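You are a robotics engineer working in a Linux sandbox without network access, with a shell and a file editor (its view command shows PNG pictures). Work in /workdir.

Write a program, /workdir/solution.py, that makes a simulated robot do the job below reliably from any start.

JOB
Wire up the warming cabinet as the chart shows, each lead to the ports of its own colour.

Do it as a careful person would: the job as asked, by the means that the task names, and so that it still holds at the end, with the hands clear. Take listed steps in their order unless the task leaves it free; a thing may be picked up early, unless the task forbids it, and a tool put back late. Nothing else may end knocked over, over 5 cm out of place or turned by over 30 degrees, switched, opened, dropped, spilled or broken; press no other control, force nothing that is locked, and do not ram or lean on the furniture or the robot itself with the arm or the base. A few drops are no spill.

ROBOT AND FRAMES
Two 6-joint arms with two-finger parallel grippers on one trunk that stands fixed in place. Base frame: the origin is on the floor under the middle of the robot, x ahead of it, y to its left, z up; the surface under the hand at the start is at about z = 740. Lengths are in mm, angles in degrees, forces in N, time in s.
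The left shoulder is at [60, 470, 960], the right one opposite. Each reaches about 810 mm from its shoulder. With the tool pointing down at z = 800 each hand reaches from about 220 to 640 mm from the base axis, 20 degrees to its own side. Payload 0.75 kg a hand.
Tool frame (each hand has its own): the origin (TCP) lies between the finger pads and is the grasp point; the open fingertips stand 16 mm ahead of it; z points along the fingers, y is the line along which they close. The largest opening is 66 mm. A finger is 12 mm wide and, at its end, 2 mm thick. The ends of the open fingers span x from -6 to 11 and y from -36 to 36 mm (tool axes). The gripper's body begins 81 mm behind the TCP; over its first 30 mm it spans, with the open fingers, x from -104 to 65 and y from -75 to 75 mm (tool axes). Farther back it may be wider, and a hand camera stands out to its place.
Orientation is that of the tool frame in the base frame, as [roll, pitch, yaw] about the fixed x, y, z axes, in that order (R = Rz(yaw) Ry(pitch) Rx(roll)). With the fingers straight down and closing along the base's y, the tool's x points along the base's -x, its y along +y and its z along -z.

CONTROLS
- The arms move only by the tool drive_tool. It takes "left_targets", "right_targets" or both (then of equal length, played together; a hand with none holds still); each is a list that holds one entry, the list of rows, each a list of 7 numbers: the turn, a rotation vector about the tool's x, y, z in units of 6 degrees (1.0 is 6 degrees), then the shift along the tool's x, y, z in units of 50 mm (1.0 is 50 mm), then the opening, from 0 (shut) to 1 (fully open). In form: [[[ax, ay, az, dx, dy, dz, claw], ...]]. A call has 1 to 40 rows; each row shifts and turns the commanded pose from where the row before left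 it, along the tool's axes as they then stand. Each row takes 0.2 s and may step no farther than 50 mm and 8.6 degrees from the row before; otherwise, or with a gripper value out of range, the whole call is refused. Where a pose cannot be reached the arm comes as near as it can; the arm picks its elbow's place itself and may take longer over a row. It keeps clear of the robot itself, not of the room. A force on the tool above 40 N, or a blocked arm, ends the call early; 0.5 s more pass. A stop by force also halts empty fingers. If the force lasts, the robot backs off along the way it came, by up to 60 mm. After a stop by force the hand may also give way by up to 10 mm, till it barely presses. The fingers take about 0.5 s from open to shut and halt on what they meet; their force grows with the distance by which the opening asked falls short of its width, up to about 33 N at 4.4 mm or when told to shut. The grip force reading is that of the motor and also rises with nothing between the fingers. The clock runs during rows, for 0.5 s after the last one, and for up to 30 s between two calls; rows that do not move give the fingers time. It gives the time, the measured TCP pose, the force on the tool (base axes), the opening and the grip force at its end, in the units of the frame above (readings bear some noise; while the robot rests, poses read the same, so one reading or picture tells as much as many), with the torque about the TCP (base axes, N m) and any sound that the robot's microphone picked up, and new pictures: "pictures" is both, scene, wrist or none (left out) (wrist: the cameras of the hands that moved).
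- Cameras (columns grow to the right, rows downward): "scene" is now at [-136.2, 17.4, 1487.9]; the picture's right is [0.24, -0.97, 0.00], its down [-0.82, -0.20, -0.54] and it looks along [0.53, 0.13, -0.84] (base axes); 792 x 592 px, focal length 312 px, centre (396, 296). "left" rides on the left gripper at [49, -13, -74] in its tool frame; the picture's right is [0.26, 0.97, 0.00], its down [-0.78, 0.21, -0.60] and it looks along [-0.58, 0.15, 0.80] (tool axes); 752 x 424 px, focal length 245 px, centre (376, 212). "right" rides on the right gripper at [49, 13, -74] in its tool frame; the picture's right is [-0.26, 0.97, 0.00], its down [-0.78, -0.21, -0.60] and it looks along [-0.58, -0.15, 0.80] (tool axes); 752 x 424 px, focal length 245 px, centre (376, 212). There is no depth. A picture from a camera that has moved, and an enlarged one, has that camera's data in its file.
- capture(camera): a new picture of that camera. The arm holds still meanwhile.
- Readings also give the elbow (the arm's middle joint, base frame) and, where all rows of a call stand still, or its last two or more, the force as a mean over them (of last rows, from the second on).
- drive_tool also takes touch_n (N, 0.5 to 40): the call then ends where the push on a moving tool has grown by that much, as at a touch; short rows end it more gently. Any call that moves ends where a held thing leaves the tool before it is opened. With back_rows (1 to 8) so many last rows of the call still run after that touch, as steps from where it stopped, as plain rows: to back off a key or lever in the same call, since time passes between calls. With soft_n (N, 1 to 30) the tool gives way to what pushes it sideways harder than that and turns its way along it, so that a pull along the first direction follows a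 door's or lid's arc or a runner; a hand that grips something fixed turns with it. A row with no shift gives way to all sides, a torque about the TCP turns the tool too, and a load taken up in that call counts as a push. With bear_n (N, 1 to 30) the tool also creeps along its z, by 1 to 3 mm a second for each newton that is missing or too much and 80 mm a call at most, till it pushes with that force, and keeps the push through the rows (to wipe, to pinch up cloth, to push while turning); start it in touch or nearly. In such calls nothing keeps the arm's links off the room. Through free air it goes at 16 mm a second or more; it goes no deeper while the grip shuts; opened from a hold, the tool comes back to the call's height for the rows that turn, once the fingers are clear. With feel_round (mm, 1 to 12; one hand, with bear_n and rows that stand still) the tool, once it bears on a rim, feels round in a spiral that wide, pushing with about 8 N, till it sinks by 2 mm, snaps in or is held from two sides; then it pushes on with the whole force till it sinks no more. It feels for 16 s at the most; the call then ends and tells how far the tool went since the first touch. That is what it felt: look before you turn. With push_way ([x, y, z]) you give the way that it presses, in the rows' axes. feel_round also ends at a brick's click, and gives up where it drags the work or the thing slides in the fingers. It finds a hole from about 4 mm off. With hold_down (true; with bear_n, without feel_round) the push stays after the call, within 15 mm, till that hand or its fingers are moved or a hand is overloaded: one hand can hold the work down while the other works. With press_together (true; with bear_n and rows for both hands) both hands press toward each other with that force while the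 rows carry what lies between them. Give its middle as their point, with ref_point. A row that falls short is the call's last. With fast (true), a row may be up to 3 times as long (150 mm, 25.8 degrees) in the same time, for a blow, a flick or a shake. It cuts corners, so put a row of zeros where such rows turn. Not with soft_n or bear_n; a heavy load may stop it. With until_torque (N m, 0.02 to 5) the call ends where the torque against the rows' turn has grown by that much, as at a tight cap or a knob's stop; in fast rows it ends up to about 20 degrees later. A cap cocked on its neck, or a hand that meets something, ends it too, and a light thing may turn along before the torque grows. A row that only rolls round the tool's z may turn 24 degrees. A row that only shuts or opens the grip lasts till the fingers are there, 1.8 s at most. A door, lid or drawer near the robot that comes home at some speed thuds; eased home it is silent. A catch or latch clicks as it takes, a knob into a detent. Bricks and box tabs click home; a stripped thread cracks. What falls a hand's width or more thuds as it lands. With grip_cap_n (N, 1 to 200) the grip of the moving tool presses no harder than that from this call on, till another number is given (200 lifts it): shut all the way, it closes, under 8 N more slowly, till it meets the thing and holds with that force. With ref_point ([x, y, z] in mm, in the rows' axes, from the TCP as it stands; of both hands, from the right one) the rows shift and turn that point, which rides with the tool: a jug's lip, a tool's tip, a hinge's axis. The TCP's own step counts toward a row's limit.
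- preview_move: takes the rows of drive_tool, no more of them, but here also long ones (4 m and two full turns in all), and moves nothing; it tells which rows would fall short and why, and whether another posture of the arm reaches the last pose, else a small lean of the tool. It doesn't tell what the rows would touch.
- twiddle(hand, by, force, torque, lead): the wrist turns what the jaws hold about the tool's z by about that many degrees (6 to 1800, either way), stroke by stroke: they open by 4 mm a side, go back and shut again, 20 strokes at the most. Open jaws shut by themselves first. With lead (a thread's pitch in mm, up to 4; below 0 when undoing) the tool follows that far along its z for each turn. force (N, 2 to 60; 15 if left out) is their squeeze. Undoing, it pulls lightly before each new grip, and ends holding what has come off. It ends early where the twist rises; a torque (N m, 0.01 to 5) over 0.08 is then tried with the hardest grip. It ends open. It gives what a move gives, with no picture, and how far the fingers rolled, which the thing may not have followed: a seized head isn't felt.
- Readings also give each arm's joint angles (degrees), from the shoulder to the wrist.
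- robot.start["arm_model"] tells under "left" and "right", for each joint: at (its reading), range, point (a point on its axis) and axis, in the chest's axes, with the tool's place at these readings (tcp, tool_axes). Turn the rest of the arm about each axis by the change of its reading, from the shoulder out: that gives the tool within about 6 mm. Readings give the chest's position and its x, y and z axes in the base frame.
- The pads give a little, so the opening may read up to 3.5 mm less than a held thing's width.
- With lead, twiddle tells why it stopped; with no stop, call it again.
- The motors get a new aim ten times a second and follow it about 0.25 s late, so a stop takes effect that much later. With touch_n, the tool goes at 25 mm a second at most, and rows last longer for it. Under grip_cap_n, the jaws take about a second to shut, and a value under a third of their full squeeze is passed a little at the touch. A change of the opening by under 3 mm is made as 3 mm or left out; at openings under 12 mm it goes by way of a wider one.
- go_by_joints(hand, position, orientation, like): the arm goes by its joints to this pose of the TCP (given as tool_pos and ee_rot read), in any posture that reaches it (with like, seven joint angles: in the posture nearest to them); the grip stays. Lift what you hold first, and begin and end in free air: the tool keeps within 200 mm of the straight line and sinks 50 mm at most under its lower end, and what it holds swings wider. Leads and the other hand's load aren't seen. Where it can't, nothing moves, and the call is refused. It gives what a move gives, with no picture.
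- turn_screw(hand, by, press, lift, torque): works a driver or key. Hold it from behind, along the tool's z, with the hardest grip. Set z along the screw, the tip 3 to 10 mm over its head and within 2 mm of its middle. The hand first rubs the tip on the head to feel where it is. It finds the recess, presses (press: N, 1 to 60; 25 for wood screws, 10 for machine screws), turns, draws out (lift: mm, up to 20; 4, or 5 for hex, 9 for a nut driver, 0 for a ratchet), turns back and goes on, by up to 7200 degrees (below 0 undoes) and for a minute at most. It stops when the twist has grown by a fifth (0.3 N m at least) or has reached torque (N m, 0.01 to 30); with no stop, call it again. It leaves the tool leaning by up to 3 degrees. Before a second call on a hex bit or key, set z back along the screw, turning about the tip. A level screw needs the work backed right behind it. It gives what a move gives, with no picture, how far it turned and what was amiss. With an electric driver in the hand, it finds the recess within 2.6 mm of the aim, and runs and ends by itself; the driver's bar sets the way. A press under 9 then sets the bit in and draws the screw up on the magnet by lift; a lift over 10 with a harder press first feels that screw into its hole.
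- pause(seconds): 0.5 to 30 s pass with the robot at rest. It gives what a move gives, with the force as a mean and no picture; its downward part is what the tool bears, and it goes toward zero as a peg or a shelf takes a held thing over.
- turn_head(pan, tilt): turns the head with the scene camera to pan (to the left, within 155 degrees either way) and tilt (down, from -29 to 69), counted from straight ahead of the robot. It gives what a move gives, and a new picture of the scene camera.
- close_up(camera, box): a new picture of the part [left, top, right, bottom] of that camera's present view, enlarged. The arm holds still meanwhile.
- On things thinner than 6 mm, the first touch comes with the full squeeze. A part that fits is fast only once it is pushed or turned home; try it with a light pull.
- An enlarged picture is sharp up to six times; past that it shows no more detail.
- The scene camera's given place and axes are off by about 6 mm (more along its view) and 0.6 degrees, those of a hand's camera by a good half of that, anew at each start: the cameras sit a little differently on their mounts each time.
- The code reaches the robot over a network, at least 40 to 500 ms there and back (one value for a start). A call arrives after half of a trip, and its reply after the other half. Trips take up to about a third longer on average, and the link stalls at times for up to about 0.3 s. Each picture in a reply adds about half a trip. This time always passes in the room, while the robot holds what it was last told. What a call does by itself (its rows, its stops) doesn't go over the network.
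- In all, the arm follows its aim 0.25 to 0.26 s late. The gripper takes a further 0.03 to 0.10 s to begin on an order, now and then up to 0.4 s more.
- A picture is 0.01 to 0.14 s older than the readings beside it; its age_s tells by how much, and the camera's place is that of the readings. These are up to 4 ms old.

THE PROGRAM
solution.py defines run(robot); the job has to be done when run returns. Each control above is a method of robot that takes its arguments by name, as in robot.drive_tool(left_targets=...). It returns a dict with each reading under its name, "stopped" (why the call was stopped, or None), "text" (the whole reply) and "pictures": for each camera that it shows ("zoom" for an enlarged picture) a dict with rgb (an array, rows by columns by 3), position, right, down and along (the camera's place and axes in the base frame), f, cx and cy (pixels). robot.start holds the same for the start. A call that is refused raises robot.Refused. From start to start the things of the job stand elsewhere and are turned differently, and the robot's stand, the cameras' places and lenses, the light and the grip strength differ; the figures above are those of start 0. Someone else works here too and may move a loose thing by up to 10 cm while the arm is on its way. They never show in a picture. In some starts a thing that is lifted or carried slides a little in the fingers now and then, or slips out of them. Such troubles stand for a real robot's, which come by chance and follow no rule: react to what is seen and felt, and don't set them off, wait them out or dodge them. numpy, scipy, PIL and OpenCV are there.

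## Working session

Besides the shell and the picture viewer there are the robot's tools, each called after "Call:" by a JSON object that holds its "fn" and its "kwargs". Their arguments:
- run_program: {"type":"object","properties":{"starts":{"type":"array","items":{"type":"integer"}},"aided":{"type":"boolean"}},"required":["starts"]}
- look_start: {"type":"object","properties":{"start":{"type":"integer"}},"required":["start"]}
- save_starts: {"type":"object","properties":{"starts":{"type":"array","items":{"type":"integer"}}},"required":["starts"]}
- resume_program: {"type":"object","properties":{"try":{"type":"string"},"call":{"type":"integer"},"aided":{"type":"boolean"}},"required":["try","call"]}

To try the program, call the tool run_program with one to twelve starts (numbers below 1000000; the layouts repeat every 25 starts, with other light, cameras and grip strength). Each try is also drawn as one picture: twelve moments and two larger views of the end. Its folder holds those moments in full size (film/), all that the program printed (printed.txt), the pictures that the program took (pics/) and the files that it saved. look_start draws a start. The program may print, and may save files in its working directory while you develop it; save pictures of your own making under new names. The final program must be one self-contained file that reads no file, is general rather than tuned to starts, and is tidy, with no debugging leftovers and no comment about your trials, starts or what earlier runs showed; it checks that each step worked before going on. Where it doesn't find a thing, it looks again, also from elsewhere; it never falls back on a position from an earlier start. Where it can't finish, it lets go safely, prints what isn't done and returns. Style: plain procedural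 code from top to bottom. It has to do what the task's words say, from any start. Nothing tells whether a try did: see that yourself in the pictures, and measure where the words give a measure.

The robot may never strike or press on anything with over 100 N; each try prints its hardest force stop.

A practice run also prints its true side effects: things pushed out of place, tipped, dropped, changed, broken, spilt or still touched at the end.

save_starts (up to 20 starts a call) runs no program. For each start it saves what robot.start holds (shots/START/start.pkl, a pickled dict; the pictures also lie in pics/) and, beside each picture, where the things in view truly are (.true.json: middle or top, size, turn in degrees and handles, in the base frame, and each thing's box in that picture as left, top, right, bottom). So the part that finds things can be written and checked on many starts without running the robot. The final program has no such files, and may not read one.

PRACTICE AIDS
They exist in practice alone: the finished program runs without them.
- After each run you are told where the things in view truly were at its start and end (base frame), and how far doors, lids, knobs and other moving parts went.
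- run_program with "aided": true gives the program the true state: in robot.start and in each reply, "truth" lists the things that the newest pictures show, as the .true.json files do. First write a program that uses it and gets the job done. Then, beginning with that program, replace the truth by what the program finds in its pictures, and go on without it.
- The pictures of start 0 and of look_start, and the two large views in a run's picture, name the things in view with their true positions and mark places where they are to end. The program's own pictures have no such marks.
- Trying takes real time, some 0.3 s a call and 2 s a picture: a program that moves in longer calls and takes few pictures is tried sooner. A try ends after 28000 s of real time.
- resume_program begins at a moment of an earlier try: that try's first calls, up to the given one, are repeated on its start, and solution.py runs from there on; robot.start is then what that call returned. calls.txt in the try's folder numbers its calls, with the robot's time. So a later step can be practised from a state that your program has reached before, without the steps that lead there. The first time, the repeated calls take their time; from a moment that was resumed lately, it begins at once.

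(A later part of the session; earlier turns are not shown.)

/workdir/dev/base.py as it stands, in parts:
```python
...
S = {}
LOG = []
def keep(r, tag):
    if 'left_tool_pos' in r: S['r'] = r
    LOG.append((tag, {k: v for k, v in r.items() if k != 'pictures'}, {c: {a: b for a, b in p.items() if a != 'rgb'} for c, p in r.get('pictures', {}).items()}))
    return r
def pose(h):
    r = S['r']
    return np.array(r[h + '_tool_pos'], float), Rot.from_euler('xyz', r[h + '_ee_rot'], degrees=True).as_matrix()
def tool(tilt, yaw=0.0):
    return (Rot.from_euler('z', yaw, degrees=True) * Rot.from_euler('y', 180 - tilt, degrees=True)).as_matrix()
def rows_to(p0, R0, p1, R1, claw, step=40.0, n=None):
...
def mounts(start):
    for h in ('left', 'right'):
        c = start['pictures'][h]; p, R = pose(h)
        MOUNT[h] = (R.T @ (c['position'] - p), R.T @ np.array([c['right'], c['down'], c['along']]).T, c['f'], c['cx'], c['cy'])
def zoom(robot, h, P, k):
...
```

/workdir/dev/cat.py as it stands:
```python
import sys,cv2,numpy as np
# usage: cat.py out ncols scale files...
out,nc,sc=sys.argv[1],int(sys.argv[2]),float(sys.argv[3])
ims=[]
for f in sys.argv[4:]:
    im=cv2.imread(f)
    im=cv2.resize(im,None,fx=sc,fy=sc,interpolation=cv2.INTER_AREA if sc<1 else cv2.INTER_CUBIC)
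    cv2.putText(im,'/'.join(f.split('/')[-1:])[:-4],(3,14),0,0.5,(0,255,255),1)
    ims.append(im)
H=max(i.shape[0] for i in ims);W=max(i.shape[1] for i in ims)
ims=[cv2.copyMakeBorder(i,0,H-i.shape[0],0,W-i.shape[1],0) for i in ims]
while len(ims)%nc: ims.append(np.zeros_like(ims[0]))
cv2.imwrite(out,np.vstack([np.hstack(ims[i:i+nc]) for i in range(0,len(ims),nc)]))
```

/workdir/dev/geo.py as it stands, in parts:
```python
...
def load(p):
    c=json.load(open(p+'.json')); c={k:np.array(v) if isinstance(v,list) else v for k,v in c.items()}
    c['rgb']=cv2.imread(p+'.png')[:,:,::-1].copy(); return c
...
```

```bash
cd /workdir; P=runs/006_start0/pics; ls $P | grep png | tr '\n' ' '; cut -c1-130 runs/006_start0/printed.txt | head -36; F=($(ls $P/*_zoom.png)); python3 dev/cat.py dev/a.png 2 1 ${F[0]} ${F[2]} ${F[4]} ${F[5]} ${F[6]} ${F[-1]}
```

```text
000_left.png 000_right.png 000_scene.png 005_zoom.png 007_zoom.png 009_zoom.png 011_zoom.png 014_zoom.png 016_zoom.png 020_zoom.png 022_zoom.png 024_zoom.png 027_zoom.png 029_zoom.png 031_zoom.png 033_zoom.png 036_zoom.png 038_zoom.png 040_zoom.png 042_zoom.png 045_zoom.png 047_zoom.png 049_zoom.png 051_zoom.png 054_zoom.png 056_zoom.png 058_zoom.png 060_zoom.png 063_zoom.png 065_zoom.png 067_zoom.png 069_zoom.png 072_zoom.png 074_zoom.png 076_zoom.png 078_zoom.png 081_zoom.png 083_zoom.png 085_zoom.png 087_zoom.png 090_zoom.png 092_zoom.png 094_zoom.png 096_zoom.png 099_zoom.png 101_zoom.png 105_right.png 106_zoom.png go [ 330 -330 1050] t 2.1 right [330.8, -326.0, 1048.3] [179.6, 0.0, 179.8] F [9.4, 6.0, 3.4] gap 65.9 0.1 None
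go [400 233 880] t 4.1 left [402.2, 233.5, 888.1] [-179.8, 25.2, 165.6] F [1.5, -0.8, 4.3] gap 65.9 0.0 None
 t 5.1 left [402.5, 232.7, 886.3] [-179.9, 25.4, 165.3] F [1.5, -0.4, 5.9] gap 65.9 0.0 None
 t 6.7 left [402.8, 232.2, 886.1] [-179.8, 25.7, 165.5] F [1.8, -0.2, 4.1] gap 40.0 0.0 None
 t 8.4 left [401.8, 231.6, 885.7] [-179.6, 25.5, 165.2] F [0.2, -1.8, 4.9] gap 15.1 0.0 None
 t 10.0 left [402.8, 232.1, 885.9] [-179.9, 25.7, 165.1] F [1.2, 0.4, 2.6] gap 0.0 26.0 None
go [405 235 810] t 11.7 left [404.5, 235.4, 810.9] [-179.7, 24.8, 165.3] F [1.7, -1.6, 3.5] gap 65.9 0.0 None
go [408 235 780] t 13.6 left [406.9, 235.5, 778.5] [179.7, 25.0, 164.5] F [-0.4, -2.0, 4.6] gap 40.0 0.1 None
go [400 144 830] t 15.4 left [399.1, 147.7, 826.6] [179.8, 24.8, 179.5] F [-5.5, 8.0, 1.7] gap 65.9 0.1 None
go [420 144 815] t 16.4 left [416.9, 141.6, 815.3] [179.7, 24.8, -179.8] F [-6.6, 7.1, 3.7] gap 65.9 0.2 None
rel [0. 3. 0.] t 17.9 left [419.7, 142.3, 814.9] [180.0, 24.9, -179.5] F [0.8, -2.3, 2.5] gap 65.9 0.0 None
rel [0. 3. 0.] t 19.3 left [419.2, 145.2, 812.4] [179.8, 24.8, -179.5] F [2.8, -3.9, 0.5] gap 65.9 0.0 None
rel [0. 3. 0.] t 20.8 left [418.6, 148.8, 809.6] [179.6, 24.6, -179.7] F [4.5, -6.1, -0.3] gap 65.9 0.0 None
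rel [ 0. -3.  0.] t 22.2 left [418.6, 148.9, 809.7] [179.6, 24.6, -179.7] F [-2.9, 4.9, -0.8] gap 65.9 0.0 None
rel [ 0. -3.  0.] t 23.6 left [419.7, 145.4, 812.7] [179.8, 24.8, -179.6] F [-5.7, 7.8, 0.3] gap 65.9 0.1 None
rel [ 0. -3.  0.] t 25.1 left [419.9, 142.5, 814.9] [-180.0, 25.0, -179.5] F [-5.5, 8.8, 1.1] gap 65.9 0.1 None
rel [ 0. -3.  0.] t 26.5 left [419.8, 139.0, 816.1] [-179.9, 25.0, -179.4] F [-6.9, 8.8, 1.8] gap 65.9 0.0 None
rel [ 0. -3.  0.] t 28.0 left [420.6, 136.4, 815.9] [-179.9, 25.0, -179.3] F [-6.6, 9.5, 1.8] gap 65.9 0.0 None
rel [ 0. -3.  0.] t 29.4 left [421.0, 133.2, 815.0] [-179.9, 25.0, -179.4] F [-5.7, 8.6, 1.1] gap 65.9 0.0 None
rel [0. 3. 0.] t 30.9 left [420.7, 132.7, 815.3] [-179.9, 25.0, -179.4] F [0.4, -1.0, 2.3] gap 65.9 0.1 None
rel [0. 3. 0.] t 32.3 left [419.5, 135.6, 812.4] [179.8, 24.7, -179.6] F [3.0, -4.4, 1.0] gap 65.9 0.0 None
rel [0. 3. 0.] t 33.7 left [419.4, 140.3, 809.2] [179.5, 24.5, -179.6] F [4.1, -6.2, -0.8] gap 65.9 0.1 None
rel [0. 0. 3.] t 35.3 left [419.1, 140.8, 808.8] [179.3, 24.4, -179.9] F [2.8, -3.1, -4.0] gap 65.9 0.0 None
rel [0. 0. 3.] t 36.8 left [418.5, 141.5, 808.7] [179.0, 24.2, 180.0] F [3.7, -4.6, -5.1] gap 65.9 0.0 None
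rel [0. 0. 3.] t 38.2 left [417.5, 142.6, 807.9] [178.7, 23.9, 179.8] F [2.2, -4.2, -6.7] gap 65.9 0.1 None
rel [ 0.  0. -3.] t 39.6 left [417.5, 142.6, 807.9] [178.7, 23.9, 179.8] F [4.0, -5.9, -4.2] gap 65.9 0.1 None
rel [ 0.  0. -3.] t 41.1 left [418.6, 141.9, 808.5] [179.0, 24.2, 179.9] F [5.1, -5.5, -2.6] gap 65.9 0.1 None
rel [ 0.  0. -3.] t 42.6 left [419.3, 141.0, 808.9] [179.3, 24.4, 180.0] F [2.2, -3.8, -1.9] gap 65.9 0.1 None
rel [ 0.  0. -3.] t 44.0 left [420.2, 140.0, 809.3] [179.6, 24.7, -179.8] F [2.2, -3.4, 1.3] gap 65.9 0.0 None
rel [ 0.  0. -3.] t 45.5 left [421.0, 139.2, 809.7] [-180.0, 25.0, -179.6] F [2.3, -2.8, 2.5] gap 65.9 0.1 None
rel [ 0.  0. -3.] t 46.9 left [421.6, 138.5, 808.9] [-179.7, 25.2, -179.5] F [1.8, -2.2, 3.8] gap 65.9 0.1 None
rel [0. 0. 3.] t 48.4 left [421.4, 138.6, 808.7] [-179.7, 25.1, -179.5] F [1.3, -0.8, 1.3] gap 65.9 0.0 None
rel [0. 0. 3.] t 49.8 left [420.6, 139.8, 808.1] [180.0, 24.9, -179.6] F [2.0, -2.3, -0.4] gap 65.9 0.0 None
rel [0. 0. 3.] t 51.3 left [419.9, 140.5, 807.7] [179.6, 24.7, -179.8] F [3.0, -4.1, -2.8] gap 65.9 0.0 None
rel [3. 0. 0.] t 52.7 left [420.7, 142.9, 807.4] [179.2, 24.3, -180.0] F [-3.3, 3.4, -2.3] gap 65.9 0.2 None
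rel [3. 0. 0.] t 54.1 left [424.2, 141.5, 810.2] [179.5, 24.5, -179.8] F [-5.6, 5.5, 0.6] gap 65.9 0.2 None
```

View /workdir/dev/a.png

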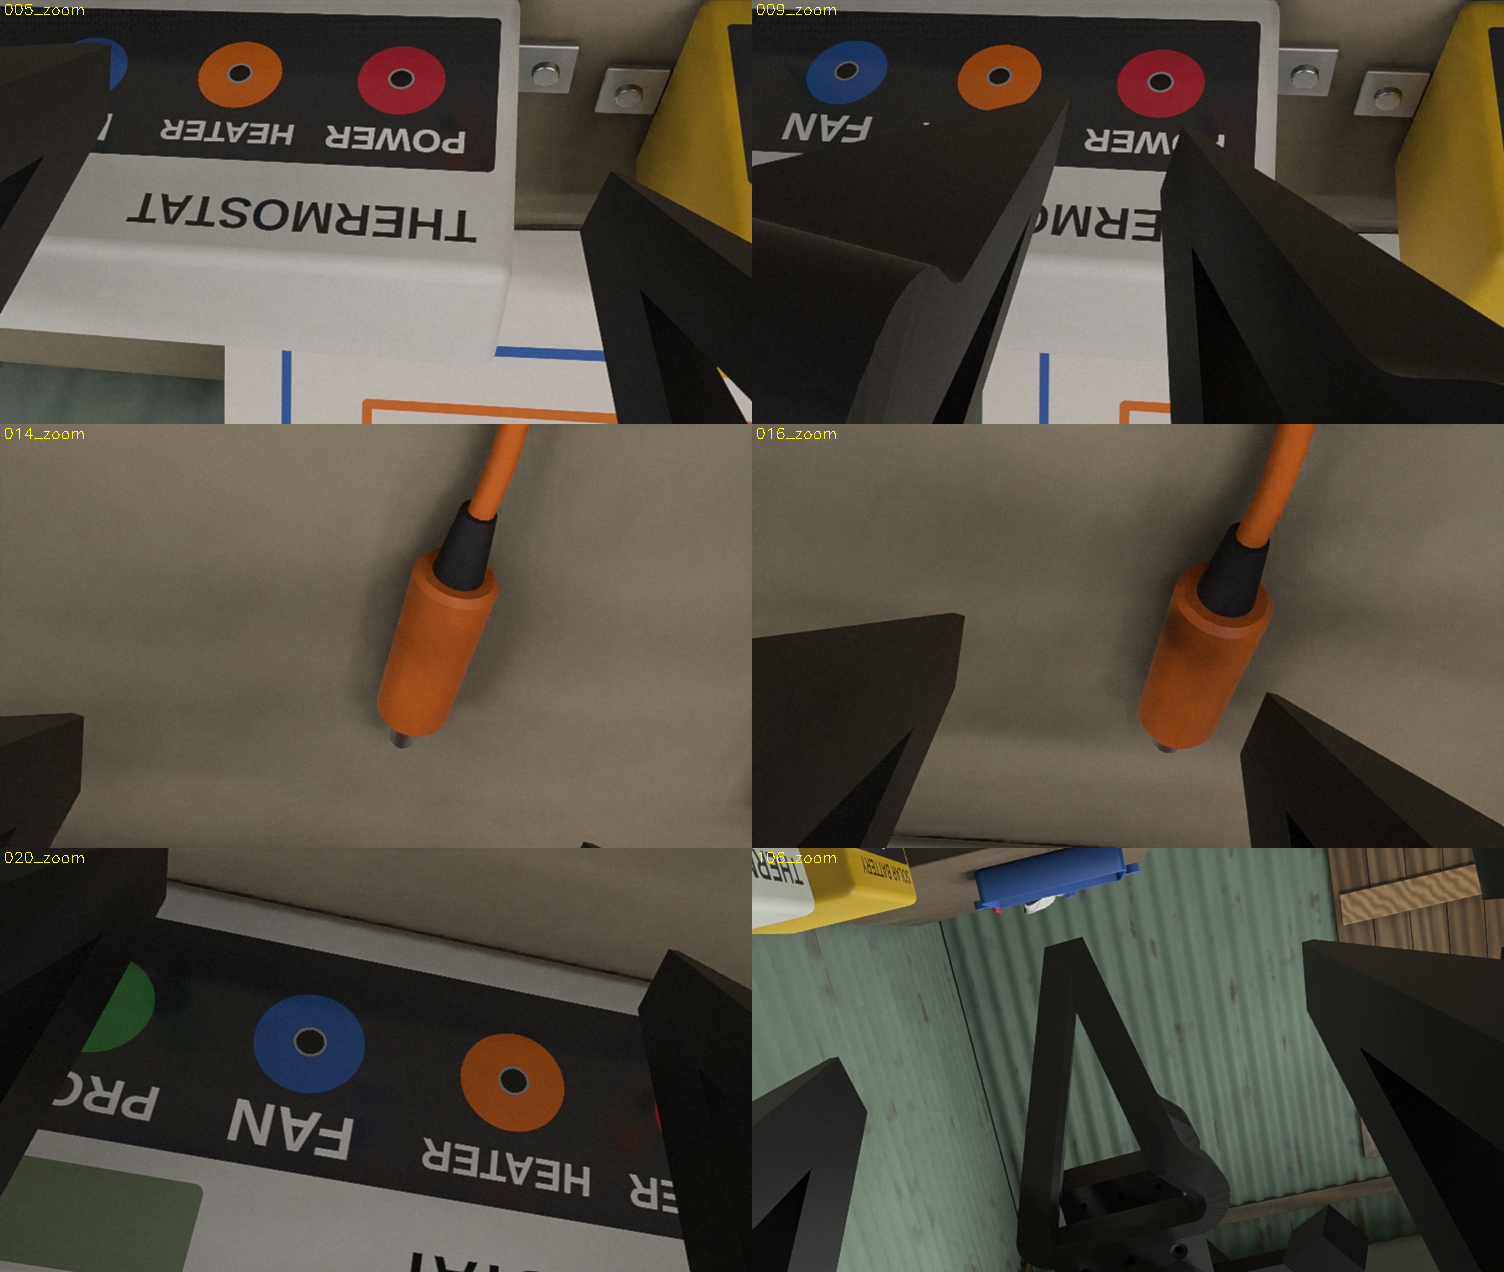

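```bash
cd /workdir; cat > dev/kin.py <<'E'
import numpy as np
from scipy.spatial.transform import Rotation as Rot
np.set_printoptions(precision=2,suppress=True,linewidth=200)
J=[0,1,3,4,5,6]
def model(start,h):
    m=start['arm_model'][h]; c=np.array(start['chest position']); A=np.array(start['chest axes']).T
    ax=np.array(m['axis'])[J]@A.T; ax/=np.linalg.norm(ax,axis=1)[:,None]
    return dict(at=np.array(m['at'])[J],pt=np.array(m['point'])[J]@A.T+c,ax=ax,tcp=A@np.array(m['tcp'])+c,R=Rot.from_matrix(A@np.array(m['tool_axes']).T).as_matrix())
def fk(m,q):
    R=np.eye(3);t=np.zeros(3);axs=[];pts=[]
    for i in range(6):
        axs.append(R@m['ax'][i]);pts.append(R@m['pt'][i]+t)
        Q=Rot.from_rotvec(m['ax'][i]*np.radians(q[i]-m['at'][i])).as_matrix()
        t=t+R@(m['pt'][i]-Q@m['pt'][i]);R=R@Q
    p=R@m['tcp']+t
    axs=np.array(axs);pts=np.array(pts)
    Jm=np.vstack([np.cross(axs,p-pts).T,axs.T])*np.pi/180
    return p,R@m['R'],Jm
def ik(m,p,R,q):
    q=np.array(q,float)
    for i in range(30):
        p0,R0,Jm=fk(m,q)
        e=np.r_[p-p0,Rot.from_matrix(R@R0.T).as_rotvec()]
        dq=np.linalg.solve(Jm,e); q+=dq*min(1,20/np.abs(dq).max())
        if np.abs(dq).max()<1e-4:break
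    return q
def rd(r,h): return np.array(r[h+'_tool_pos'],float),Rot.from_euler('xyz',r[h+'_ee_rot'],degrees=True).as_matrix()
E
cat > dev/an1.py <<'E'
import pickle,sys
sys.path.insert(0,'dev')
from kin import *
L=pickle.load(open('runs/006_start0/log.pkl','rb'))
st=L[0][1];m=model(st,'left')
print(m['pt'],m['ax'])
for tag,r,p in L:
    if 'left_tool_pos' in r:
        p,R=rd(r,'left');q=np.array(r['left_joint angles'])[J]
        qi=ik(m,p,R,q)
        print(tag,r['t'],p,'q',qi,'dq',qi-q, r['left_finger_gap'])
E
python3 dev/an1.py
```

```text
[[  60.09  470.09  912.  ]
 [  60.09  470.09  960.  ]
 [  86.69  452.88 1264.2 ]
 [ 254.57  344.45 1272.2 ]
 [ 338.46  290.13 1276.2 ]
 [ 337.46  290.83 1171.5 ]] [[ 0.    0.   -1.  ]
 [ 0.54  0.84  0.  ]
 [ 0.54  0.84  0.  ]
 [-0.84  0.54 -0.04]
 [ 0.54  0.84  0.  ]
 [ 0.01 -0.01  1.  ]]
start 0.0 [ 336.6  291.4 1076.2] q [32.9  -5.28 93.04 -0.04 92.91 32.76] dq [-0.    0.02  0.04 -0.04  0.01  0.06] 65.9
go 2.1 [ 336.5  291.5 1076.2] q [32.89 -5.3  93.07 -0.04 92.91 32.76] dq [-0.01 -0.    0.07 -0.04 -0.09  0.06] 65.9
go 4.1 [402.2 233.5 888.1] q [ 39.55   7.44 119.65 -19.96  31.36  40.21] dq [-0.05  0.04 -0.05  0.04  0.06  0.01] 65.9
c 5.1 [402.5 232.7 886.3] q [ 39.66   7.71 119.77 -20.46  30.85  40.53] dq [ 0.06  0.01  0.07 -0.16 -0.05  0.13] 65.9
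c 6.7 [402.8 232.2 886.1] q [ 39.75   7.74 119.89 -20.97  30.51  41.26] dq [ 0.05 -0.06 -0.01 -0.07  0.01  0.06] 40.0
c 8.4 [401.8 231.6 885.7] q [ 39.71   7.7  119.96 -20.22  30.4   40.31] dq [ 0.01 -0.1   0.06 -0.12 -0.    0.11] 15.1
c 10.0 [402.8 232.1 885.9] q [ 39.72   7.76 119.91 -20.87  30.41  40.79] dq [ 0.02 -0.04  0.01 -0.17  0.01  0.19] 0.0
go 11.7 [404.5 235.4 810.9] q [ 38.85  18.3  122.92 -31.76  18.46  52.52] dq [ 0.05  0.    0.02 -0.06  0.06  0.02] 65.9
go 13.6 [406.9 235.5 778.5] q [ 38.76  23.82 122.91 -44.43  14.19  64.83] dq [-0.04  0.02  0.01  0.27 -0.01 -0.37] 40.0
go 15.4 [399.1 147.7 826.6] q [ 51.61  25.82 105.03 -32.42  37.76  75.07] dq [ 0.01  0.02  0.03  0.08  0.06 -0.03] 65.9
go 16.4 [416.9 141.6 815.3] q [ 50.37  29.62 100.86 -32.11  37.94  74.22] dq [ 0.07  0.02 -0.04  0.09  0.04 -0.08] 65.9
rel 17.9 [419.7 142.3 814.9] q [ 50.    29.76 100.72 -32.13  37.59  74.17] dq [-0.   -0.04  0.02 -0.03 -0.01 -0.03] 65.9
rel 19.3 [419.2 145.2 812.4] q [ 49.83  29.8  101.25 -32.42  37.26  74.43] dq [ 0.03 -0.    0.05 -0.12  0.06  0.23] 65.9
rel 20.8 [418.6 148.8 809.6] q [ 49.55  29.77 101.94 -32.58  36.76  74.33] dq [ 0.05 -0.03  0.04 -0.08 -0.04  0.13] 65.9
rel 22.2 [418.6 148.9 809.7] q [ 49.54  29.75 101.96 -32.58  36.76  74.32] dq [ 0.04 -0.05  0.06 -0.08 -0.04  0.12] 65.9
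rel 23.6 [419.7 145.4 812.7] q [ 49.75  29.77 101.23 -32.35  37.23  74.2 ] dq [ 0.05 -0.03 -0.07  0.05  0.03 -0.  ] 65.9
rel 25.1 [419.9 142.5 814.9] q [ 49.99  29.75 100.78 -32.32  37.52  74.33] dq [-0.01 -0.05  0.08 -0.12 -0.08  0.13] 65.9
rel 26.5 [419.8 139.  816.1] q [ 50.29  29.96 100.09 -32.02  37.99  74.29] dq [-0.01 -0.04 -0.01 -0.02 -0.01  0.09] 65.9
rel 28.0 [420.6 136.4 815.9] q [ 50.44  30.36  99.39 -31.86  38.35  74.3 ] dq [ 0.04  0.06 -0.01 -0.06  0.05  0.1 ] 65.9
rel 29.4 [421.  133.2 815. ] q [ 50.65  30.84  98.7  -31.75  38.57  74.25] dq [ 0.05  0.04 -0.   -0.05 -0.03  0.05] 65.9
rel 30.9 [420.7 132.7 815.3] q [ 50.72  30.84  98.64 -31.72  38.66  74.26] dq [ 0.02  0.04  0.04 -0.12 -0.04  0.06] 65.9
rel 32.3 [419.5 135.6 812.4] q [ 50.57  30.87  99.19 -31.7   38.39  74.12] dq [-0.03  0.07 -0.01 -0.   -0.01 -0.08] 65.9
rel 33.7 [419.4 140.3 809.2] q [ 50.21  30.87  99.92 -31.95  37.97  74.22] dq [ 0.01 -0.03  0.02 -0.05  0.07  0.12] 65.9
rel 35.3 [419.1 140.8 808.8] q [ 50.18  30.88  99.97 -31.87  38.01  73.89] dq [-0.02 -0.02 -0.03  0.03  0.01  0.09] 65.9
rel 36.8 [418.5 141.5 808.7] q [ 50.2   30.88  99.92 -31.65  38.36  73.61] dq [-0.   -0.02 -0.08 -0.05  0.16  0.01] 65.9
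rel 38.2 [417.5 142.6 807.9] q [ 50.17  30.89 100.   -31.35  38.56  73.2 ] dq [-0.03 -0.01  0.    0.05 -0.04  0.  ] 65.9
rel 39.6 [417.5 142.6 807.9] q [ 50.17  30.89 100.   -31.35  38.56  73.2 ] dq [-0.03 -0.01  0.    0.05 -0.04  0.  ] 65.9
rel 41.1 [418.6 141.9 808.5] q [ 50.14  30.86 100.02 -31.67  38.23  73.52] dq [-0.06 -0.04  0.02 -0.07 -0.07  0.02] 65.9
rel 42.6 [419.3 141.  808.9] q [ 50.14  30.85 100.   -31.85  37.94  73.73] dq [ 0.04 -0.05  0.   -0.05 -0.06  0.03] 65.9
rel 44.0 [420.2 140.  809.3] q [ 50.16  30.87  99.96 -32.21  37.68  74.22] dq [ 0.06 -0.03 -0.04 -0.01  0.08  0.02] 65.9
rel 45.5 [421.  139.2 809.7] q [ 50.15  30.83 100.05 -32.58  37.25  74.7 ] dq [0.05 0.03 0.05 0.02 0.05 0.  ] 65.9
rel 46.9 [421.6 138.5 808.9] q [ 50.14  30.94 100.12 -32.91  36.8   75.11] dq [ 0.04  0.04  0.02 -0.01 -0.    0.01] 65.9
rel 48.4 [421.4 138.6 808.7] q [ 50.12  30.95 100.12 -32.75  36.81  74.96] dq [ 0.02  0.05 -0.08  0.15  0.01 -0.14] 65.9
rel 49.8 [420.6 139.8 808.1] q [ 50.11  30.94 100.22 -32.6   37.03  74.77] dq [ 0.01  0.04  0.02 -0.   -0.07 -0.03] 65.9
rel 51.3 [419.9 140.5 807.7] q [ 50.15  30.99 100.15 -32.42  37.42  74.47] dq [ 0.05 -0.01 -0.05 -0.12  0.02  0.07] 65.9
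rel 52.7 [420.7 142.9 807.4] q [ 49.83  31.   100.05 -31.82  37.77  73.5 ] dq [ 0.03  0.   -0.05  0.08  0.07 -0.1 ] 65.9
rel 54.1 [424.2 141.5 810.2] q [ 49.59  31.03  99.37 -31.54  37.98  73.04] dq [-0.01  0.03 -0.13  0.06  0.08  0.04] 65.9
rel 55.6 [426.3 141.9 811.4] q [ 49.35  30.98  99.19 -31.45  37.95  72.67] dq [ 0.05 -0.02 -0.01 -0.05  0.05  0.07] 65.9
rel 57.0 [426.7 142.1 811.6] q [ 49.29  30.97  99.16 -31.42  37.96  72.58] dq [-0.01 -0.03 -0.04  0.08  0.06 -0.02] 65.9
rel 58.4 [424.9 140.9 811.2] q [ 49.57  30.98  99.25 -31.52  37.97  73.13] dq [-0.03 -0.02 -0.05  0.08  0.07  0.03] 65.9
rel 59.9 [421.9 141.1 809.4] q [ 49.87  30.97  99.68 -31.78  37.91  73.65] dq [-0.03 -0.03 -0.02  0.02  0.01 -0.05] 65.9
rel 61.3 [418.  142.7 806.8] q [ 50.17  30.92 100.36 -32.11  37.9   74.29] dq [-0.03  0.02  0.06 -0.01 -0.   -0.01] 65.9
rel 62.8 [414.1 142.8 804.5] q [ 50.55  30.93 100.86 -32.27  37.82  74.84] dq [-0.05  0.03  0.06  0.03 -0.08 -0.06] 65.9
rel 64.2 [410.6 143.9 802.1] q [ 50.85  30.9  101.5  -32.68  37.66  75.45] dq [ 0.05  0.    0.1  -0.08 -0.14  0.05] 65.9
rel 65.6 [410.7 143.9 802.1] q [ 50.87  30.95 101.41 -32.69  37.8   75.47] dq [ 0.07  0.05  0.01 -0.09 -0.    0.17] 65.9
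rel 67.1 [412.8 145.  802.6] q [ 50.54  30.94 101.31 -32.56  37.73  74.93] dq [-0.06  0.04  0.01 -0.06 -0.07  0.03] 65.9
rel 68.5 [416.1 144.6 804.2] q [ 50.22  31.   100.81 -32.3   37.79  74.38] dq [ 0.02 -0.    0.01 -0.1  -0.01  0.08] 65.9
go 70.5 [399.9 143.6 893.5] q [43.87 27.64 82.83 -0.05 70.05 43.86] dq [-0.03 -0.06  0.03  0.05 -0.05  0.06] 14.0
go 74.5 [399.6 143.1 895. ] q [43.83 27.75 82.35  0.24 70.72 43.71] dq [ 0.03  0.05 -0.15  0.04  0.12  0.01] 14.0
go 75.9 [399.6 143.2 895. ] q [43.79 27.69 82.44  0.32 70.61 43.65] dq [-0.01 -0.01 -0.06  0.02  0.01 -0.05] 14.0
```

```bash
cd /workdir; cat > dev/vis0.py <<'E'
import numpy as np,cv2,json
from scipy.optimize import least_squares
from scipy.ndimage import map_coordinates, gaussian_filter1d
from scipy.spatial.transform import Rotation as Rot
HUES={'red':(351,14),'orange':(24,12),'blue':(218,18),'green':(135,28)}
def load(p):
    c=json.load(open(p+'.json')); c={k:np.array(v) if isinstance(v,list) else v for k,v in c.items()}
    c['rgb']=cv2.imread(p+'.png')[:,:,::-1].copy(); return c
def axes(c): return Rot.from_matrix(np.array([c['right'],c['down'],c['along']]).T).as_matrix()
def mask(rgb,col):
    hsv=cv2.cvtColor(cv2.GaussianBlur(rgb,(0,0),0.8).astype(np.float32)/255,cv2.COLOR_RGB2HSV)
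    h,w=HUES[col]
    return ((np.abs((hsv[...,0]-h+180)%360-180)<w)&(hsv[...,1]>(0.55 if col=='orange' else 0.38))&(hsv[...,1]*hsv[...,2]>0.07)).astype(np.uint8)
def edges(rgb,cnt,reach=4):
    p=gaussian_filter1d(cnt.astype(float),2.5,axis=0,mode='wrap')
    t=np.roll(p,-2,0)-np.roll(p,2,0); t/=np.linalg.norm(t,axis=1)[:,None]+1e-9
    n=np.c_[t[:,1],-t[:,0]]
    if cv2.contourArea(cnt.astype(np.float32),True)<0:n=-n
    s=np.arange(-reach,reach+.01,.25)
    xy=p[:,None]+n[:,None]*s[None,:,None]
    im=cv2.GaussianBlur(rgb.astype(np.float32),(0,0),0.6)
    pr=cv2.remap(im,xy[...,0].astype(np.float32),xy[...,1].astype(np.float32),cv2.INTER_LINEAR,borderMode=cv2.BORDER_REPLICATE)
    d=pr[:,:4].mean(1)-pr[:,-4:].mean(1)
    a=np.einsum('ijk,ik->ij',pr,d)
    g=np.maximum(-np.diff(a,axis=1),0); g=np.maximum(g-0.4*g.max(1,keepdims=True),0)
    off=(g*(s[1:]-.125)).sum(1)/(g.sum(1)+1e-9)
    q=p+n*off[:,None]
    ok=(q[:,0]>3)&(q[:,1]>3)&(q[:,0]<rgb.shape[1]-4)&(q[:,1]<rgb.shape[0]-4)
    return q[ok]+0.5,n[ok]
def blobs(rgb,col,amin=200):
    cs,_=cv2.findContours(mask(rgb,col),cv2.RETR_EXTERNAL,cv2.CHAIN_APPROX_NONE)
    return sorted([c[:,0] for c in cs if cv2.contourArea(c)>amin],key=lambda c:-cv2.contourArea(c))
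def rays(c,uv): return np.c_[(uv[:,0]-c['cx'])/c['f'],(uv[:,1]-c['cy'])/c['f'],np.ones(len(uv))]@axes(c).T
def proj(c,P):
    q=(np.atleast_2d(P)-c['position'])@axes(c)
    return np.c_[c['cx']+c['f']*q[:,0]/q[:,2],c['cy']+c['f']*q[:,1]/q[:,2]]
def dirn(yaw,pitch):
    y,p=np.radians([yaw,pitch]); return np.array([np.cos(y)*np.cos(p),np.sin(y)*np.cos(p),np.sin(p)])
def ringres(c,d,C,n,R):
    P=c['position']+d*((C-c['position'])@n/(d@n))[:,None]
    return np.linalg.norm(P-C,axis=1)-R
E
cat > dev/an2.py <<'E'
import sys,glob
sys.path.insert(0,'dev')
from vis0 import *
np.set_printoptions(precision=2,suppress=True,linewidth=200)
F=sorted(glob.glob('runs/006_start0/pics/*_zoom.png'))
for f in F[6:-1]:
    c=load(f[:-4]); D=[]; single=[]
    for col,y in (('blue',119),('orange',169)):
        q,n=edges(c['rgb'],blobs(c['rgb'],col)[0]); d=rays(c,q); D.append(d)
        s=least_squares(lambda x:ringres(c,d,x[:3],dirn(x[3],x[4]),13),[500,y,777,0,0],loss='soft_l1',f_scale=0.1)
        single.append(s.x)
    def res(x):
        R=Rot.from_euler('xyz',x[3:6],degrees=True).as_matrix()
        return np.r_[ringres(c,D[0],x[:3]-25*R[:,1],R[:,0],x[6]),ringres(c,D[1],x[:3]+25*R[:,1],R[:,0],x[6])]
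    s=least_squares(res,[500,144,777,0,0,0,13],loss='soft_l1',f_scale=0.1)
    s2=least_squares(lambda x:res(np.r_[x,13]),[500,144,777,0,0,0],loss='soft_l1',f_scale=0.1)
    print(f[-12:-9],c['position'],'R%.3f'%s.x[6],s2.x,'%.3f'%s.fun.std(),single[0],single[1])
E
python3 dev/an2.py
```

```text
020 [343.1 127.1 861. ] R13.096 [497.09 152.47 776.88   0.58   2.9    3.29] 0.028 [497.67 127.54 777.06   3.29  -2.08] [494.67 177.07 777.66   3.31  -1.98]
022 [344.8 127.8 861.1] R13.093 [496.95 152.36 776.92   0.58   2.9    3.28] 0.028 [497.61 127.43 777.06   3.3   -2.15] [494.51 176.95 777.71   3.24  -1.99]
024 [344.5 130.7 858.8] R13.087 [496.99 152.29 776.8    0.63   2.89   3.34] 0.028 [497.69 127.38 776.92   3.31  -2.09] [494.61 176.93 777.57   3.24  -2.05]
027 [344.2 134.3 856.2] R13.090 [497.62 152.42 776.89   0.63   2.92   3.36] 0.027 [498.25 127.53 777.02   3.32  -2.03] [495.23 177.08 777.64   3.22  -2.06]
029 [344.1 134.2 856.2] R13.089 [497.64 152.45 776.93   0.62   2.88   3.36] 0.027 [498.33 127.56 777.03   3.33  -2.06] [495.22 177.1  777.68   3.24  -1.95]
031 [344.9 131.1 858.8] R13.086 [497.2  152.36 776.89   0.61   2.92   3.33] 0.028 [497.89 127.45 777.     3.33  -2.15] [494.81 177.   777.64   3.2   -2.08]
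033 [345.3 128.1 860.9] R13.090 [497.01 152.36 776.87   0.6    2.86   3.33] 0.031 [497.68 127.43 777.01   3.29  -2.07] [494.59 176.96 777.66   3.23  -2.04]
036 [345.3 124.1 861.7] R13.094 [496.7  152.21 777.01   0.58   2.91   3.25] 0.030 [497.4  127.26 777.13   3.2   -2.21] [494.25 176.76 777.83   3.24  -1.96]
038 [345.8 121.8 862. ] R13.094 [496.71 152.05 777.07   0.6    2.84   3.27] 0.029 [497.32 127.09 777.25   3.35  -2.02] [494.32 176.61 777.87   3.22  -2.02]
040 [346.2 118.3 861.3] R13.091 [496.45 152.09 776.87   0.55   2.91   3.22] 0.028 [497.11 127.12 777.02   3.19  -2.15] [494.14 176.66 777.61   3.27  -2.1 ]
042 [346.1 118.2 861.3] R13.091 [496.53 152.12 776.86   0.56   2.91   3.25] 0.030 [497.23 127.14 777.     3.32  -2.19] [494.15 176.66 777.64   3.21  -2.08]
045 [345.  121.1 858.7] R13.084 [496.8  152.33 776.8    0.57   2.96   3.26] 0.028 [497.55 127.37 776.89   3.25  -2.25] [494.46 176.91 777.54   3.21  -2.14]
047 [345.  126.1 855.5] R13.088 [497.14 152.54 776.88   0.6    2.96   3.28] 0.029 [497.9  127.6  776.95   3.25  -2.25] [494.74 177.13 777.63   3.25  -2.01]
049 [344.8 126.4 855.4] R13.088 [497.12 152.55 776.81   0.59   2.92   3.27] 0.026 [497.77 127.61 776.93   3.22  -2.09] [494.84 177.18 777.51   3.32  -2.07]
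051 [344.3 126.9 855.5] R13.089 [497.09 152.44 776.91   0.62   2.96   3.32] 0.026 [497.75 127.5  777.02   3.4   -2.15] [494.75 177.06 777.63   3.33  -2.07]
054 [343.7 127.7 855.3] R13.089 [496.97 152.31 776.77   0.58   3.01   3.27] 0.028 [497.63 127.38 776.88   3.26  -2.17] [494.58 176.91 777.51   3.14  -2.12]
056 [343.7 127.7 855.3] R13.088 [496.96 152.27 776.76   0.59   3.03   3.29] 0.029 [497.67 127.34 776.85   3.3   -2.25] [494.54 176.87 777.51   3.17  -2.11]
058 [344.1 126.9 855.4] R13.086 [496.8  152.23 776.79   0.59   2.98   3.29] 0.028 [497.46 127.3  776.9    3.33  -2.14] [494.47 176.85 777.5    3.2   -2.14]
060 [345.2 126.3 855.7] R13.086 [497.16 152.36 777.11   0.6    2.9    3.31] 0.030 [497.88 127.42 777.2    3.32  -2.13] [494.79 176.97 777.85   3.25  -2.02]
063 [345.7 125.6 855.6] R13.094 [497.13 152.27 776.91   0.61   2.92   3.3 ] 0.029 [497.83 127.33 777.01   3.28  -2.13] [494.65 176.83 777.71   3.25  -1.93]
065 [346.2 125.  855.5] R13.092 [497.14 152.31 777.09   0.59   2.87   3.3 ] 0.028 [497.83 127.37 777.2    3.33  -2.09] [494.73 176.89 777.83   3.3   -1.92]
067 [346.4 124.6 854.6] R13.085 [497.16 152.35 777.24   0.59   2.9    3.29] 0.025 [497.87 127.41 777.33   3.35  -2.12] [494.87 176.97 777.92   3.3   -2.06]
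069 [346.3 124.7 854.5] R13.085 [497.16 152.45 777.16   0.58   2.88   3.28] 0.028 [497.9  127.51 777.23   3.35  -2.14] [494.84 177.06 777.86   3.24  -2.01]
072 [345.9 125.6 854.5] R13.087 [497.4  152.32 777.2    0.58   2.86   3.28] 0.027 [498.06 127.38 777.32   3.28  -2.01] [495.11 176.94 777.88   3.28  -2.03]
074 [345.1 126.4 854.1] R13.091 [497.21 152.36 776.87   0.58   2.94   3.28] 0.030 [497.89 127.43 776.97   3.3   -2.13] [494.8  176.95 777.61   3.22  -2.  ]
076 [346.9 128.2 854.3] R13.089 [497.27 152.27 776.72   0.6    2.94   3.35] 0.027 [497.95 127.34 776.84   3.36  -2.1 ] [494.93 176.89 777.43   3.31  -2.08]
078 [349.9 127.2 856.9] R13.084 [497.08 152.07 776.97   0.58   2.9    3.28] 0.026 [497.78 127.14 777.09   3.27  -2.15] [494.84 176.72 777.66   3.28  -2.12]
081 [352.4 127.7 858.1] R13.084 [497.09 151.93 777.1    0.56   2.92   3.26] 0.028 [497.81 127.   777.23   3.33  -2.2 ] [494.83 176.56 777.81   3.2   -2.14]
083 [352.4 127.7 858.1] R13.086 [497.1  151.92 777.09   0.58   2.9    3.29] 0.026 [497.83 127.   777.21   3.34  -2.21] [494.79 176.55 777.83   3.23  -2.08]
085 [350.4 126.3 857.6] R13.086 [496.83 151.86 776.94   0.57   2.95   3.28] 0.029 [497.62 126.93 777.02   3.29  -2.32] [494.49 176.47 777.68   3.28  -2.04]
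087 [347.5 126.4 855.9] R13.087 [497.05 152.1  776.91   0.59   2.92   3.29] 0.026 [497.76 127.17 777.02   3.32  -2.14] [494.71 176.71 777.64   3.21  -2.07]
090 [343.8 127.5 853.3] R13.088 [497.29 152.29 776.87   0.59   2.94   3.28] 0.027 [497.95 127.36 776.97   3.3   -2.1 ] [494.95 176.92 777.57   3.25  -2.03]
092 [340.1 127.7 851.4] R13.089 [497.48 152.8  776.89   0.63   2.98   3.32] 0.031 [498.13 127.88 776.96   3.37  -2.09] [495.06 177.42 777.61   3.28  -1.99]
094 [336.5 128.2 849.3] R13.094 [497.42 152.75 776.91   0.65   2.96   3.33] 0.028 [498.07 127.82 776.96   3.29  -2.06] [494.92 177.34 777.65   3.36  -1.81]
096 [336.8 128.4 849.3] R13.088 [497.4  152.62 776.91   0.66   2.94   3.34] 0.027 [498.03 127.7  776.97   3.36  -2.01] [495.03 177.26 777.6    3.4   -1.93]
099 [338.5 129.4 849.6] R13.092 [497.34 152.43 776.91   0.63   2.94   3.32] 0.029 [498.   127.51 776.97   3.3   -2.07] [494.91 177.05 777.63   3.39  -1.84]
101 [342.  129.2 851.5] R13.090 [497.36 152.16 776.98   0.61   2.94   3.31] 0.027 [498.02 127.24 777.06   3.32  -2.09] [494.98 176.79 777.69   3.33  -1.93]
```

```bash
cd /workdir; sed -n '4,$p' dev/kin.py > dev/kin_body.py; cat > dev/t3.py <<'E'
CMD = {}
def eul(R): return [float(x) for x in Rot.from_matrix(R).as_euler('xyz', degrees=True)]
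def qnow(h):
    return ik(M[h], *pose(h), np.array(S['r'][h + '_joint angles'])[J])
M = {}
def rep(h, tag):
    q = qnow(h); qc = ik(M[h], *CMD[h], q)
    p, R = pose(h); Jm = fk(M[h], q)[2] * 180 / np.pi
    tau = Jm.T @ np.r_[np.array(S['r'][h + '_wrist_force']) / 1000, S['r'][h + '_wrist_torque']]
    print(tag, S['r']['t'], 'dp', p - CMD[h][0], 'q', q, 'lag', qc - q, 'tau', tau, S['r']['stopped'] or '')
def gj(robot, h, p, R):
    keep(robot.go_by_joints(hand=h, position=[float(x) for x in p], orientation=eul(R)), 'gj')
    CMD[h] = (np.array(p, float), R); rep(h, 'gj')
def mv(robot, h, p, R, claw=1, n=None, hold=0, **kw):
    rows = rows_to(*CMD[h], np.array(p, float), R, claw, n=n) + [[0, 0, 0, 0, 0, 0, claw]] * hold
    keep(robot.drive_tool(**{h + '_targets': [rows]}, **kw), 'mv')
    CMD[h] = (np.array(p, float), R); rep(h, 'mv')
def run(robot):
    keep(robot.start, 'start'); mounts(robot.start)
    for h in ('left', 'right'): M[h] = model(robot.start, h)
    gj(robot, 'right', [330, -330, 1050], tool(0))
    print(S['r']['text'][:200])
    print(robot.preview_move(right_targets=[[[0, 0, 0, 0, 0, 0, 1]]]))
    h = 'left'
    gj(robot, h, [400, 144, 900], tool(20))
    gj(robot, h, [410, 144, 830], tool(20))
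    keep(robot.pause(seconds=2), 'p'); rep(h, 'pause')
    gj(robot, h, [410, 144, 830], tool(20))
    gj(robot, h, [412, 144, 830], tool(20))
    mv(robot, h, [412, 144, 830], tool(20))
    mv(robot, h, [412, 144, 830], tool(20), hold=5)
    q0 = qnow(h)
    for d in (3, 1.5, 0, -.5, -1, -1.5, -2, -2.2, -2.4, -2.6, 0, 0.3, 0.6, 0.9):
        p, R, _ = fk(M[h], q0 + d * np.array([1, -1, 1, 1, 1, 1]))
        mv(robot, h, p, R)
    for p, t, y in (([410, 144, 830], 20, 0), ([400, 144, 900], 5, 0), ([380, 144, 800], 40, 0), ([400, 204, 830], 20, -25), ([400, 84, 830], 20, 25),
                    ([330, 144, 830], 25, 0), ([440, 144, 880], 0, 0), ([380, 300, 850], 25, -40), ([380, 0, 850], 25, 40), ([280, 144, 900], 25, 0), ([410, 144, 830], 20, 0)):
        mv(robot, h, p, tool(t, y))
        zoom(robot, h, [500, 144, 777], 3)
    pickle.dump(LOG, open('log.pkl', 'wb'))
E
cat dev/base.py dev/kin_body.py dev/t3.py > solution.py
```

```text
(no output)
```

Call:
{"fn": "run_program", "kwargs": {"starts": [0,25]}}

```text
start 0: the program ran to its end; ended at 53 s after 45 calls; force stops 0; side effects: none; picture: runs/007_start0/film.png
truly, at the start (base frame, mm): red lead middle [343.0, 389.0, 743.0]; red plug middle [434.0, 474.0, 747.0], turned -87.0 degrees; red plug middle [442.0, 314.0, 747.0], turned -87.0 degrees; orange lead middle [257.0, 52.0, 742.0]; orange plug middle [414.0, 233.0, 747.0], turned -105.0 degrees; orange plug middle [306.0, -183.0, 747.0], turned -105.0 degrees; blue lead middle [288.0, -25.0, 743.0]; blue plug middle [374.0, 134.0, 747.0], turned -88.0 degrees; blue plug middle [388.0, -186.0, 747.0], turned -88.0 degrees; green lead middle [390.0, -30.0, 749.0]; green plug middle [432.0, 64.0, 747.0], turned -87.0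 degrees
truly, at the end (base frame, mm): red lead middle [343.0, 389.0, 743.0]; red plug middle [434.0, 474.0, 747.0], turned -87.0 degrees; red plug middle [442.0, 314.0, 747.0], turned -87.0 degrees; orange lead middle [257.0, 52.0, 742.0]; orange plug middle [414.0, 233.0, 747.0], turned -105.0 degrees; orange plug middle [306.0, -183.0, 747.0], turned -105.0 degrees; blue lead middle [288.0, -25.0, 743.0]; blue plug middle [374.0, 134.0, 747.0], turned -88.0 degrees; blue plug middle [388.0, -186.0, 747.0], turned -88.0 degrees; green lead middle [390.0, -30.0, 749.0]; green plug middle [432.0, 64.0, 747.0], turned -87.0 degrees; wiring chart middle [730.0, 330.0, 873.0], turned -85.0 degrees
  62.15] lag [-0.13 -0.33 -0.54 -0.29 -0.33 -0.14] tau [-0.19 -0.15  2.74  0.23  1.73 -0.02] 
mv 23.9 dp [ -1.8   4.5 -19.2] q [ 49.02  30.4   99.52 -23.13  41.72  64.82] lag [ 0.12 -2.36 -0.06  0.5   0.48 -0.2 ] tau [ 0.51  1.04 -2.66 -0.26 -2.14 -0.07] 
mv 25.0 dp [ -3.67   4.83 -19.06] q [ 49.4   30.02  99.85 -22.38  42.41  64.77] lag [ 0.04 -2.29 -0.09  0.05  0.08  0.15] tau [ 0.34  1.32 -2.05 -0.19 -1.79 -0.06] 
mv 26.1 dp [ -3.83   4.43 -19.62] q [ 49.7   29.83 100.08 -21.9   42.69  65.17] lag [ 0.04 -2.39 -0.02 -0.13  0.11  0.05] tau [ 0.24  1.07 -2.02 -0.19 -1.74 -0.04] 
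mv 27.1 dp [ -3.28   4.21 -18.47] q [ 50.01  29.34 100.55 -21.87  42.71  65.44] lag [ 0.03 -2.2  -0.19  0.14  0.39  0.08] tau [ 0.21  0.75 -3.   -0.31 -2.21 -0.05] 
mv 28.1 dp [ -8.4   5.  -17.6] q [ 49.52  29.36  99.94 -22.33  42.55  64.9 ] lag [-0.35 -1.83 -0.42 -0.43 -0.66 -0.18] tau [0.28 2.27 1.95 0.48 0.62 0.1 ] 
mv 30.0 dp [ -5.6   3.8 -22.8] q [45.61 26.67 87.94 -4.29 64.45 47.26] lag [-0.31 -2.04 -1.28  0.41  0.82 -0.47] tau [ 0.27  2.56  1.34  0.11 -0.22  0.01] 
mv 32.4 dp [-1.2  0.5 -1.1] q [ 59.45  29.12 113.81 -68.62  35.87 117.23] lag [ 0.11  0.03  0.15 -1.53  0.2   1.19] tau [-0.21 -1.77 -1.34 -0.33  0.08  0.02] 
mv 34.6 dp [ -7.4   4.8 -18.7] q [ 40.81  20.34 116.52 -12.5   27.    25.8 ] lag [-0.35 -2.19 -0.57  0.96  0.08 -0.95] tau [ 0.11  3.01  2.01  0.06  0.29 -0.06] 
mv 37.5 dp [-1.4  4.5 -6.6] q [ 56.01  38.86  80.06 -22.8   60.55  91.57] lag [ 0.15 -0.21 -1.01  0.14  0.55  0.41] tau [-1.06  0.32  3.27  0.04  2.27 -0.08] 
mv 39.5 dp [ -1.8   5.3 -15.2] q [ 60.25  22.66 113.53 -35.71  39.16  87.56] lag [ 0.1  -2.26  0.34 -0.36 -0.63 -0.05] tau [ 0.52 -0.04 -3.36 -0.38 -1.74  0.05] 
mv 41.6 dp [-3.7  2.  -7. ] q [40.73 34.25 75.58  0.02 71.27 40.49] lag [-0.11 -0.4  -0.71  0.01  0.05  0.09] tau [ 0.08  1.02  3.87 -0.04  2.48  0.02] 
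mv 44.3 dp [ -2.3  -0.2 -10.7] q [ 24.54   6.07 133.69  20.39  19.22 -33.94] lag [-0.14 -1.99  0.53  0.32 -0.52  0.  ] tau [ 0.02  0.63 -2.42  0.06 -1.13 -0.05] 
mv 47.9 dp [-1.   4.1 -7.6] q [ 63.99  57.88  40.99 -24.35  88.68 105.36] lag [ 0.03 -0.06 -1.46  0.19  0.49  0.39] tau [-1.66  1.98  4.46  0.1   4.04 -0.03] 
mv 50.4 dp [  0.1   2.2 -11.5] q [ 67.25  10.55 114.73 -30.05  50.9   86.06] lag [ 0.17 -1.96  0.43 -0.36 -0.57 -0.19] tau [ 0.29  0.4  -2.72 -0.28 -1.64  0.1 ] 
mv 52.4 dp [-5.1  3.8 -5.5] q [ 49.45  27.73 100.33 -23.06  42.18  65.09] lag [-0.28 -0.2  -0.8   0.29 -0.29 -0.36] tau [-0.51  0.22  3.17  0.2   2.08 -0.  ]

start 25: the program ran to its end; ended at 46 s after 45 calls; force stops 0; side effects: none; picture: runs/007_start25/film.png
truly, at the start (base frame, mm): red lead middle [343.0, 389.0, 743.0]; red plug middle [434.0, 474.0, 747.0], turned -87.0 degrees; red plug middle [442.0, 314.0, 747.0], turned -87.0 degrees; orange lead middle [257.0, 52.0, 742.0]; orange plug middle [414.0, 233.0, 747.0], turned -105.0 degrees; orange plug middle [306.0, -183.0, 747.0], turned -105.0 degrees; blue lead middle [288.0, -25.0, 743.0]; blue plug middle [374.0, 134.0, 747.0], turned -88.0 degrees; blue plug middle [388.0, -186.0, 747.0], turned -88.0 degrees; green lead middle [390.0, -30.0, 749.0]; green plug middle [432.0, 64.0, 747.0], turned -87.0 degrees; wiring chart middle [730.0, 330.0, 873.0], turned -85.0 degrees
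truly, at the end (base frame, mm): red lead middle [343.0, 389.0, 743.0]; red plug middle [434.0, 474.0, 747.0], turned -87.0 degrees; red plug middle [442.0, 314.0, 747.0], turned -87.0 degrees; orange lead middle [257.0, 52.0, 742.0]; orange plug middle [414.0, 233.0, 747.0], turned -105.0 degrees; orange plug middle [306.0, -183.0, 747.0], turned -105.0 degrees; blue lead middle [288.0, -25.0, 743.0]; blue plug middle [374.0, 134.0, 747.0], turned -88.0 degrees; blue plug middle [388.0, -186.0, 747.0], turned -88.0 degrees; green lead middle [390.0, -30.0, 749.0]; green plug middle [432.0, 64.0, 747.0], turned -87.0 degrees; wiring chart middle [730.0, 330.0, 873.0], turned -85.0 degrees
  61.68] lag [-0.11 -0.35 -0.4  -0.5  -0.7   0.09] tau [-0.17  0.58  3.26  0.47  1.96  0.09] 
mv 21.2 dp [ -1.8   3.5 -18.6] q [ 49.01  30.43  99.14 -22.64  42.03  64.34] lag [ 0.09 -2.45  0.3   0.14  0.09  0.03] tau [ 0.44  0.41 -3.33 -0.38 -2.36 -0.09] 
mv 22.1 dp [ -3.16   4.63 -18.66] q [ 49.37  29.99  99.72 -22.39  42.46  64.8 ] lag [ 0.02 -2.31  0.03  0.18 -0.03 -0.14] tau [ 0.17  1.03 -2.43 -0.31 -1.97 -0.08] 
mv 22.9 dp [ -2.62   3.84 -18.01] q [ 49.73  29.7   99.92 -22.28  42.72  65.13] lag [-0.04 -2.31  0.12  0.37  0.01 -0.17] tau [ 0.42  0.63 -3.26 -0.23 -2.38  0.  ] 
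mv 23.8 dp [ -2.67   4.02 -18.27] q [ 49.99  29.5  100.06 -21.74  43.26  65.33] lag [ 0.   -2.42  0.28  0.13 -0.23 -0.06] tau [ 0.37  0.96 -2.91 -0.27 -2.19 -0.03] 
mv 24.6 dp [ -7.6   5.3 -17.4] q [ 49.53  29.4   99.84 -22.67  42.65  64.96] lag [-0.35 -1.86 -0.36 -0.07 -0.72 -0.25] tau [0.21 2.03 2.29 0.47 0.92 0.06] 
mv 26.1 dp [ -4.2   5.2 -23.7] q [45.28 26.79 87.88 -4.05 64.44 46.81] lag [ 0.03 -2.15 -1.27  0.17  0.88 -0.03] tau [ 0.1   2.45  1.44  0.06 -0.11  0.01] 
mv 28.2 dp [ 0.3  3.1 -0.6] q [ 59.12  28.92 114.09 -68.94  35.8  117.67] lag [ 0.44  0.22 -0.16 -1.16  0.28  0.69] tau [ 0.06 -1.86 -1.55 -0.32  0.21  0.07] 
mv 30.0 dp [ -8.1   5.1 -19. ] q [ 40.69  20.25 116.73 -11.82  26.73  24.98] lag [-0.21 -2.09 -0.83  0.28  0.39 -0.13] tau [ 0.04  2.79  2.05  0.06  0.4  -0.04] 
mv 32.5 dp [-1.4  5.4 -6.2] q [ 55.88  38.69  80.2  -22.56  60.53  91.59] lag [ 0.28 -0.04 -1.2  -0.09  0.62  0.37] tau [-0.89  1.05  3.86  0.23  2.37 -0.07] 
mv 34.2 dp [ -2.6   3.5 -14.9] q [ 60.34  22.73 113.15 -34.98  39.36  87.4 ] lag [ 0.01 -2.34  0.69 -1.06 -0.8   0.07] tau [ 0.57  0.25 -2.98 -0.25 -1.64  0.07] 
mv 35.9 dp [-3.   3.7 -8.2] q [40.64 34.04 76.16 -0.26 70.59 40.59] lag [-0.01 -0.17 -1.37  0.29  0.78 -0.01] tau [-0.02  1.07  3.67 -0.05  2.34  0.  ] 
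mv 38.2 dp [ -3.4   0.5 -10.1] q [ 24.59   5.74 133.99  20.18  19.07 -33.43] lag [-0.16 -1.66  0.18  0.45 -0.35 -0.42] tau [ 0.14  0.24 -2.64  0.08 -1.13 -0.07] 
mv 41.5 dp [-1.2  5.  -8.9] q [ 63.84  57.63  41.57 -23.96  88.31 105.34] lag [ 0.18  0.21 -2.13 -0.2   0.93  0.38] tau [-1.76  2.04  4.43  0.1   3.92 -0.03] 
mv 43.6 dp [  0.4   2.1 -12.3] q [ 67.18  10.73 114.58 -29.94  50.95  85.94] lag [ 0.24 -2.13  0.53 -0.45 -0.58 -0.11] tau [ 0.5   0.11 -2.91 -0.28 -1.64  0.09] 
mv 45.2 dp [-5.8  2.6 -6.5] q [ 49.57  28.03  99.91 -22.7   42.57  64.99] lag [-0.4  -0.49 -0.43 -0.04 -0.64 -0.29] tau [-0.63  0.8   3.31  0.18  2.02 -0.  ]
```

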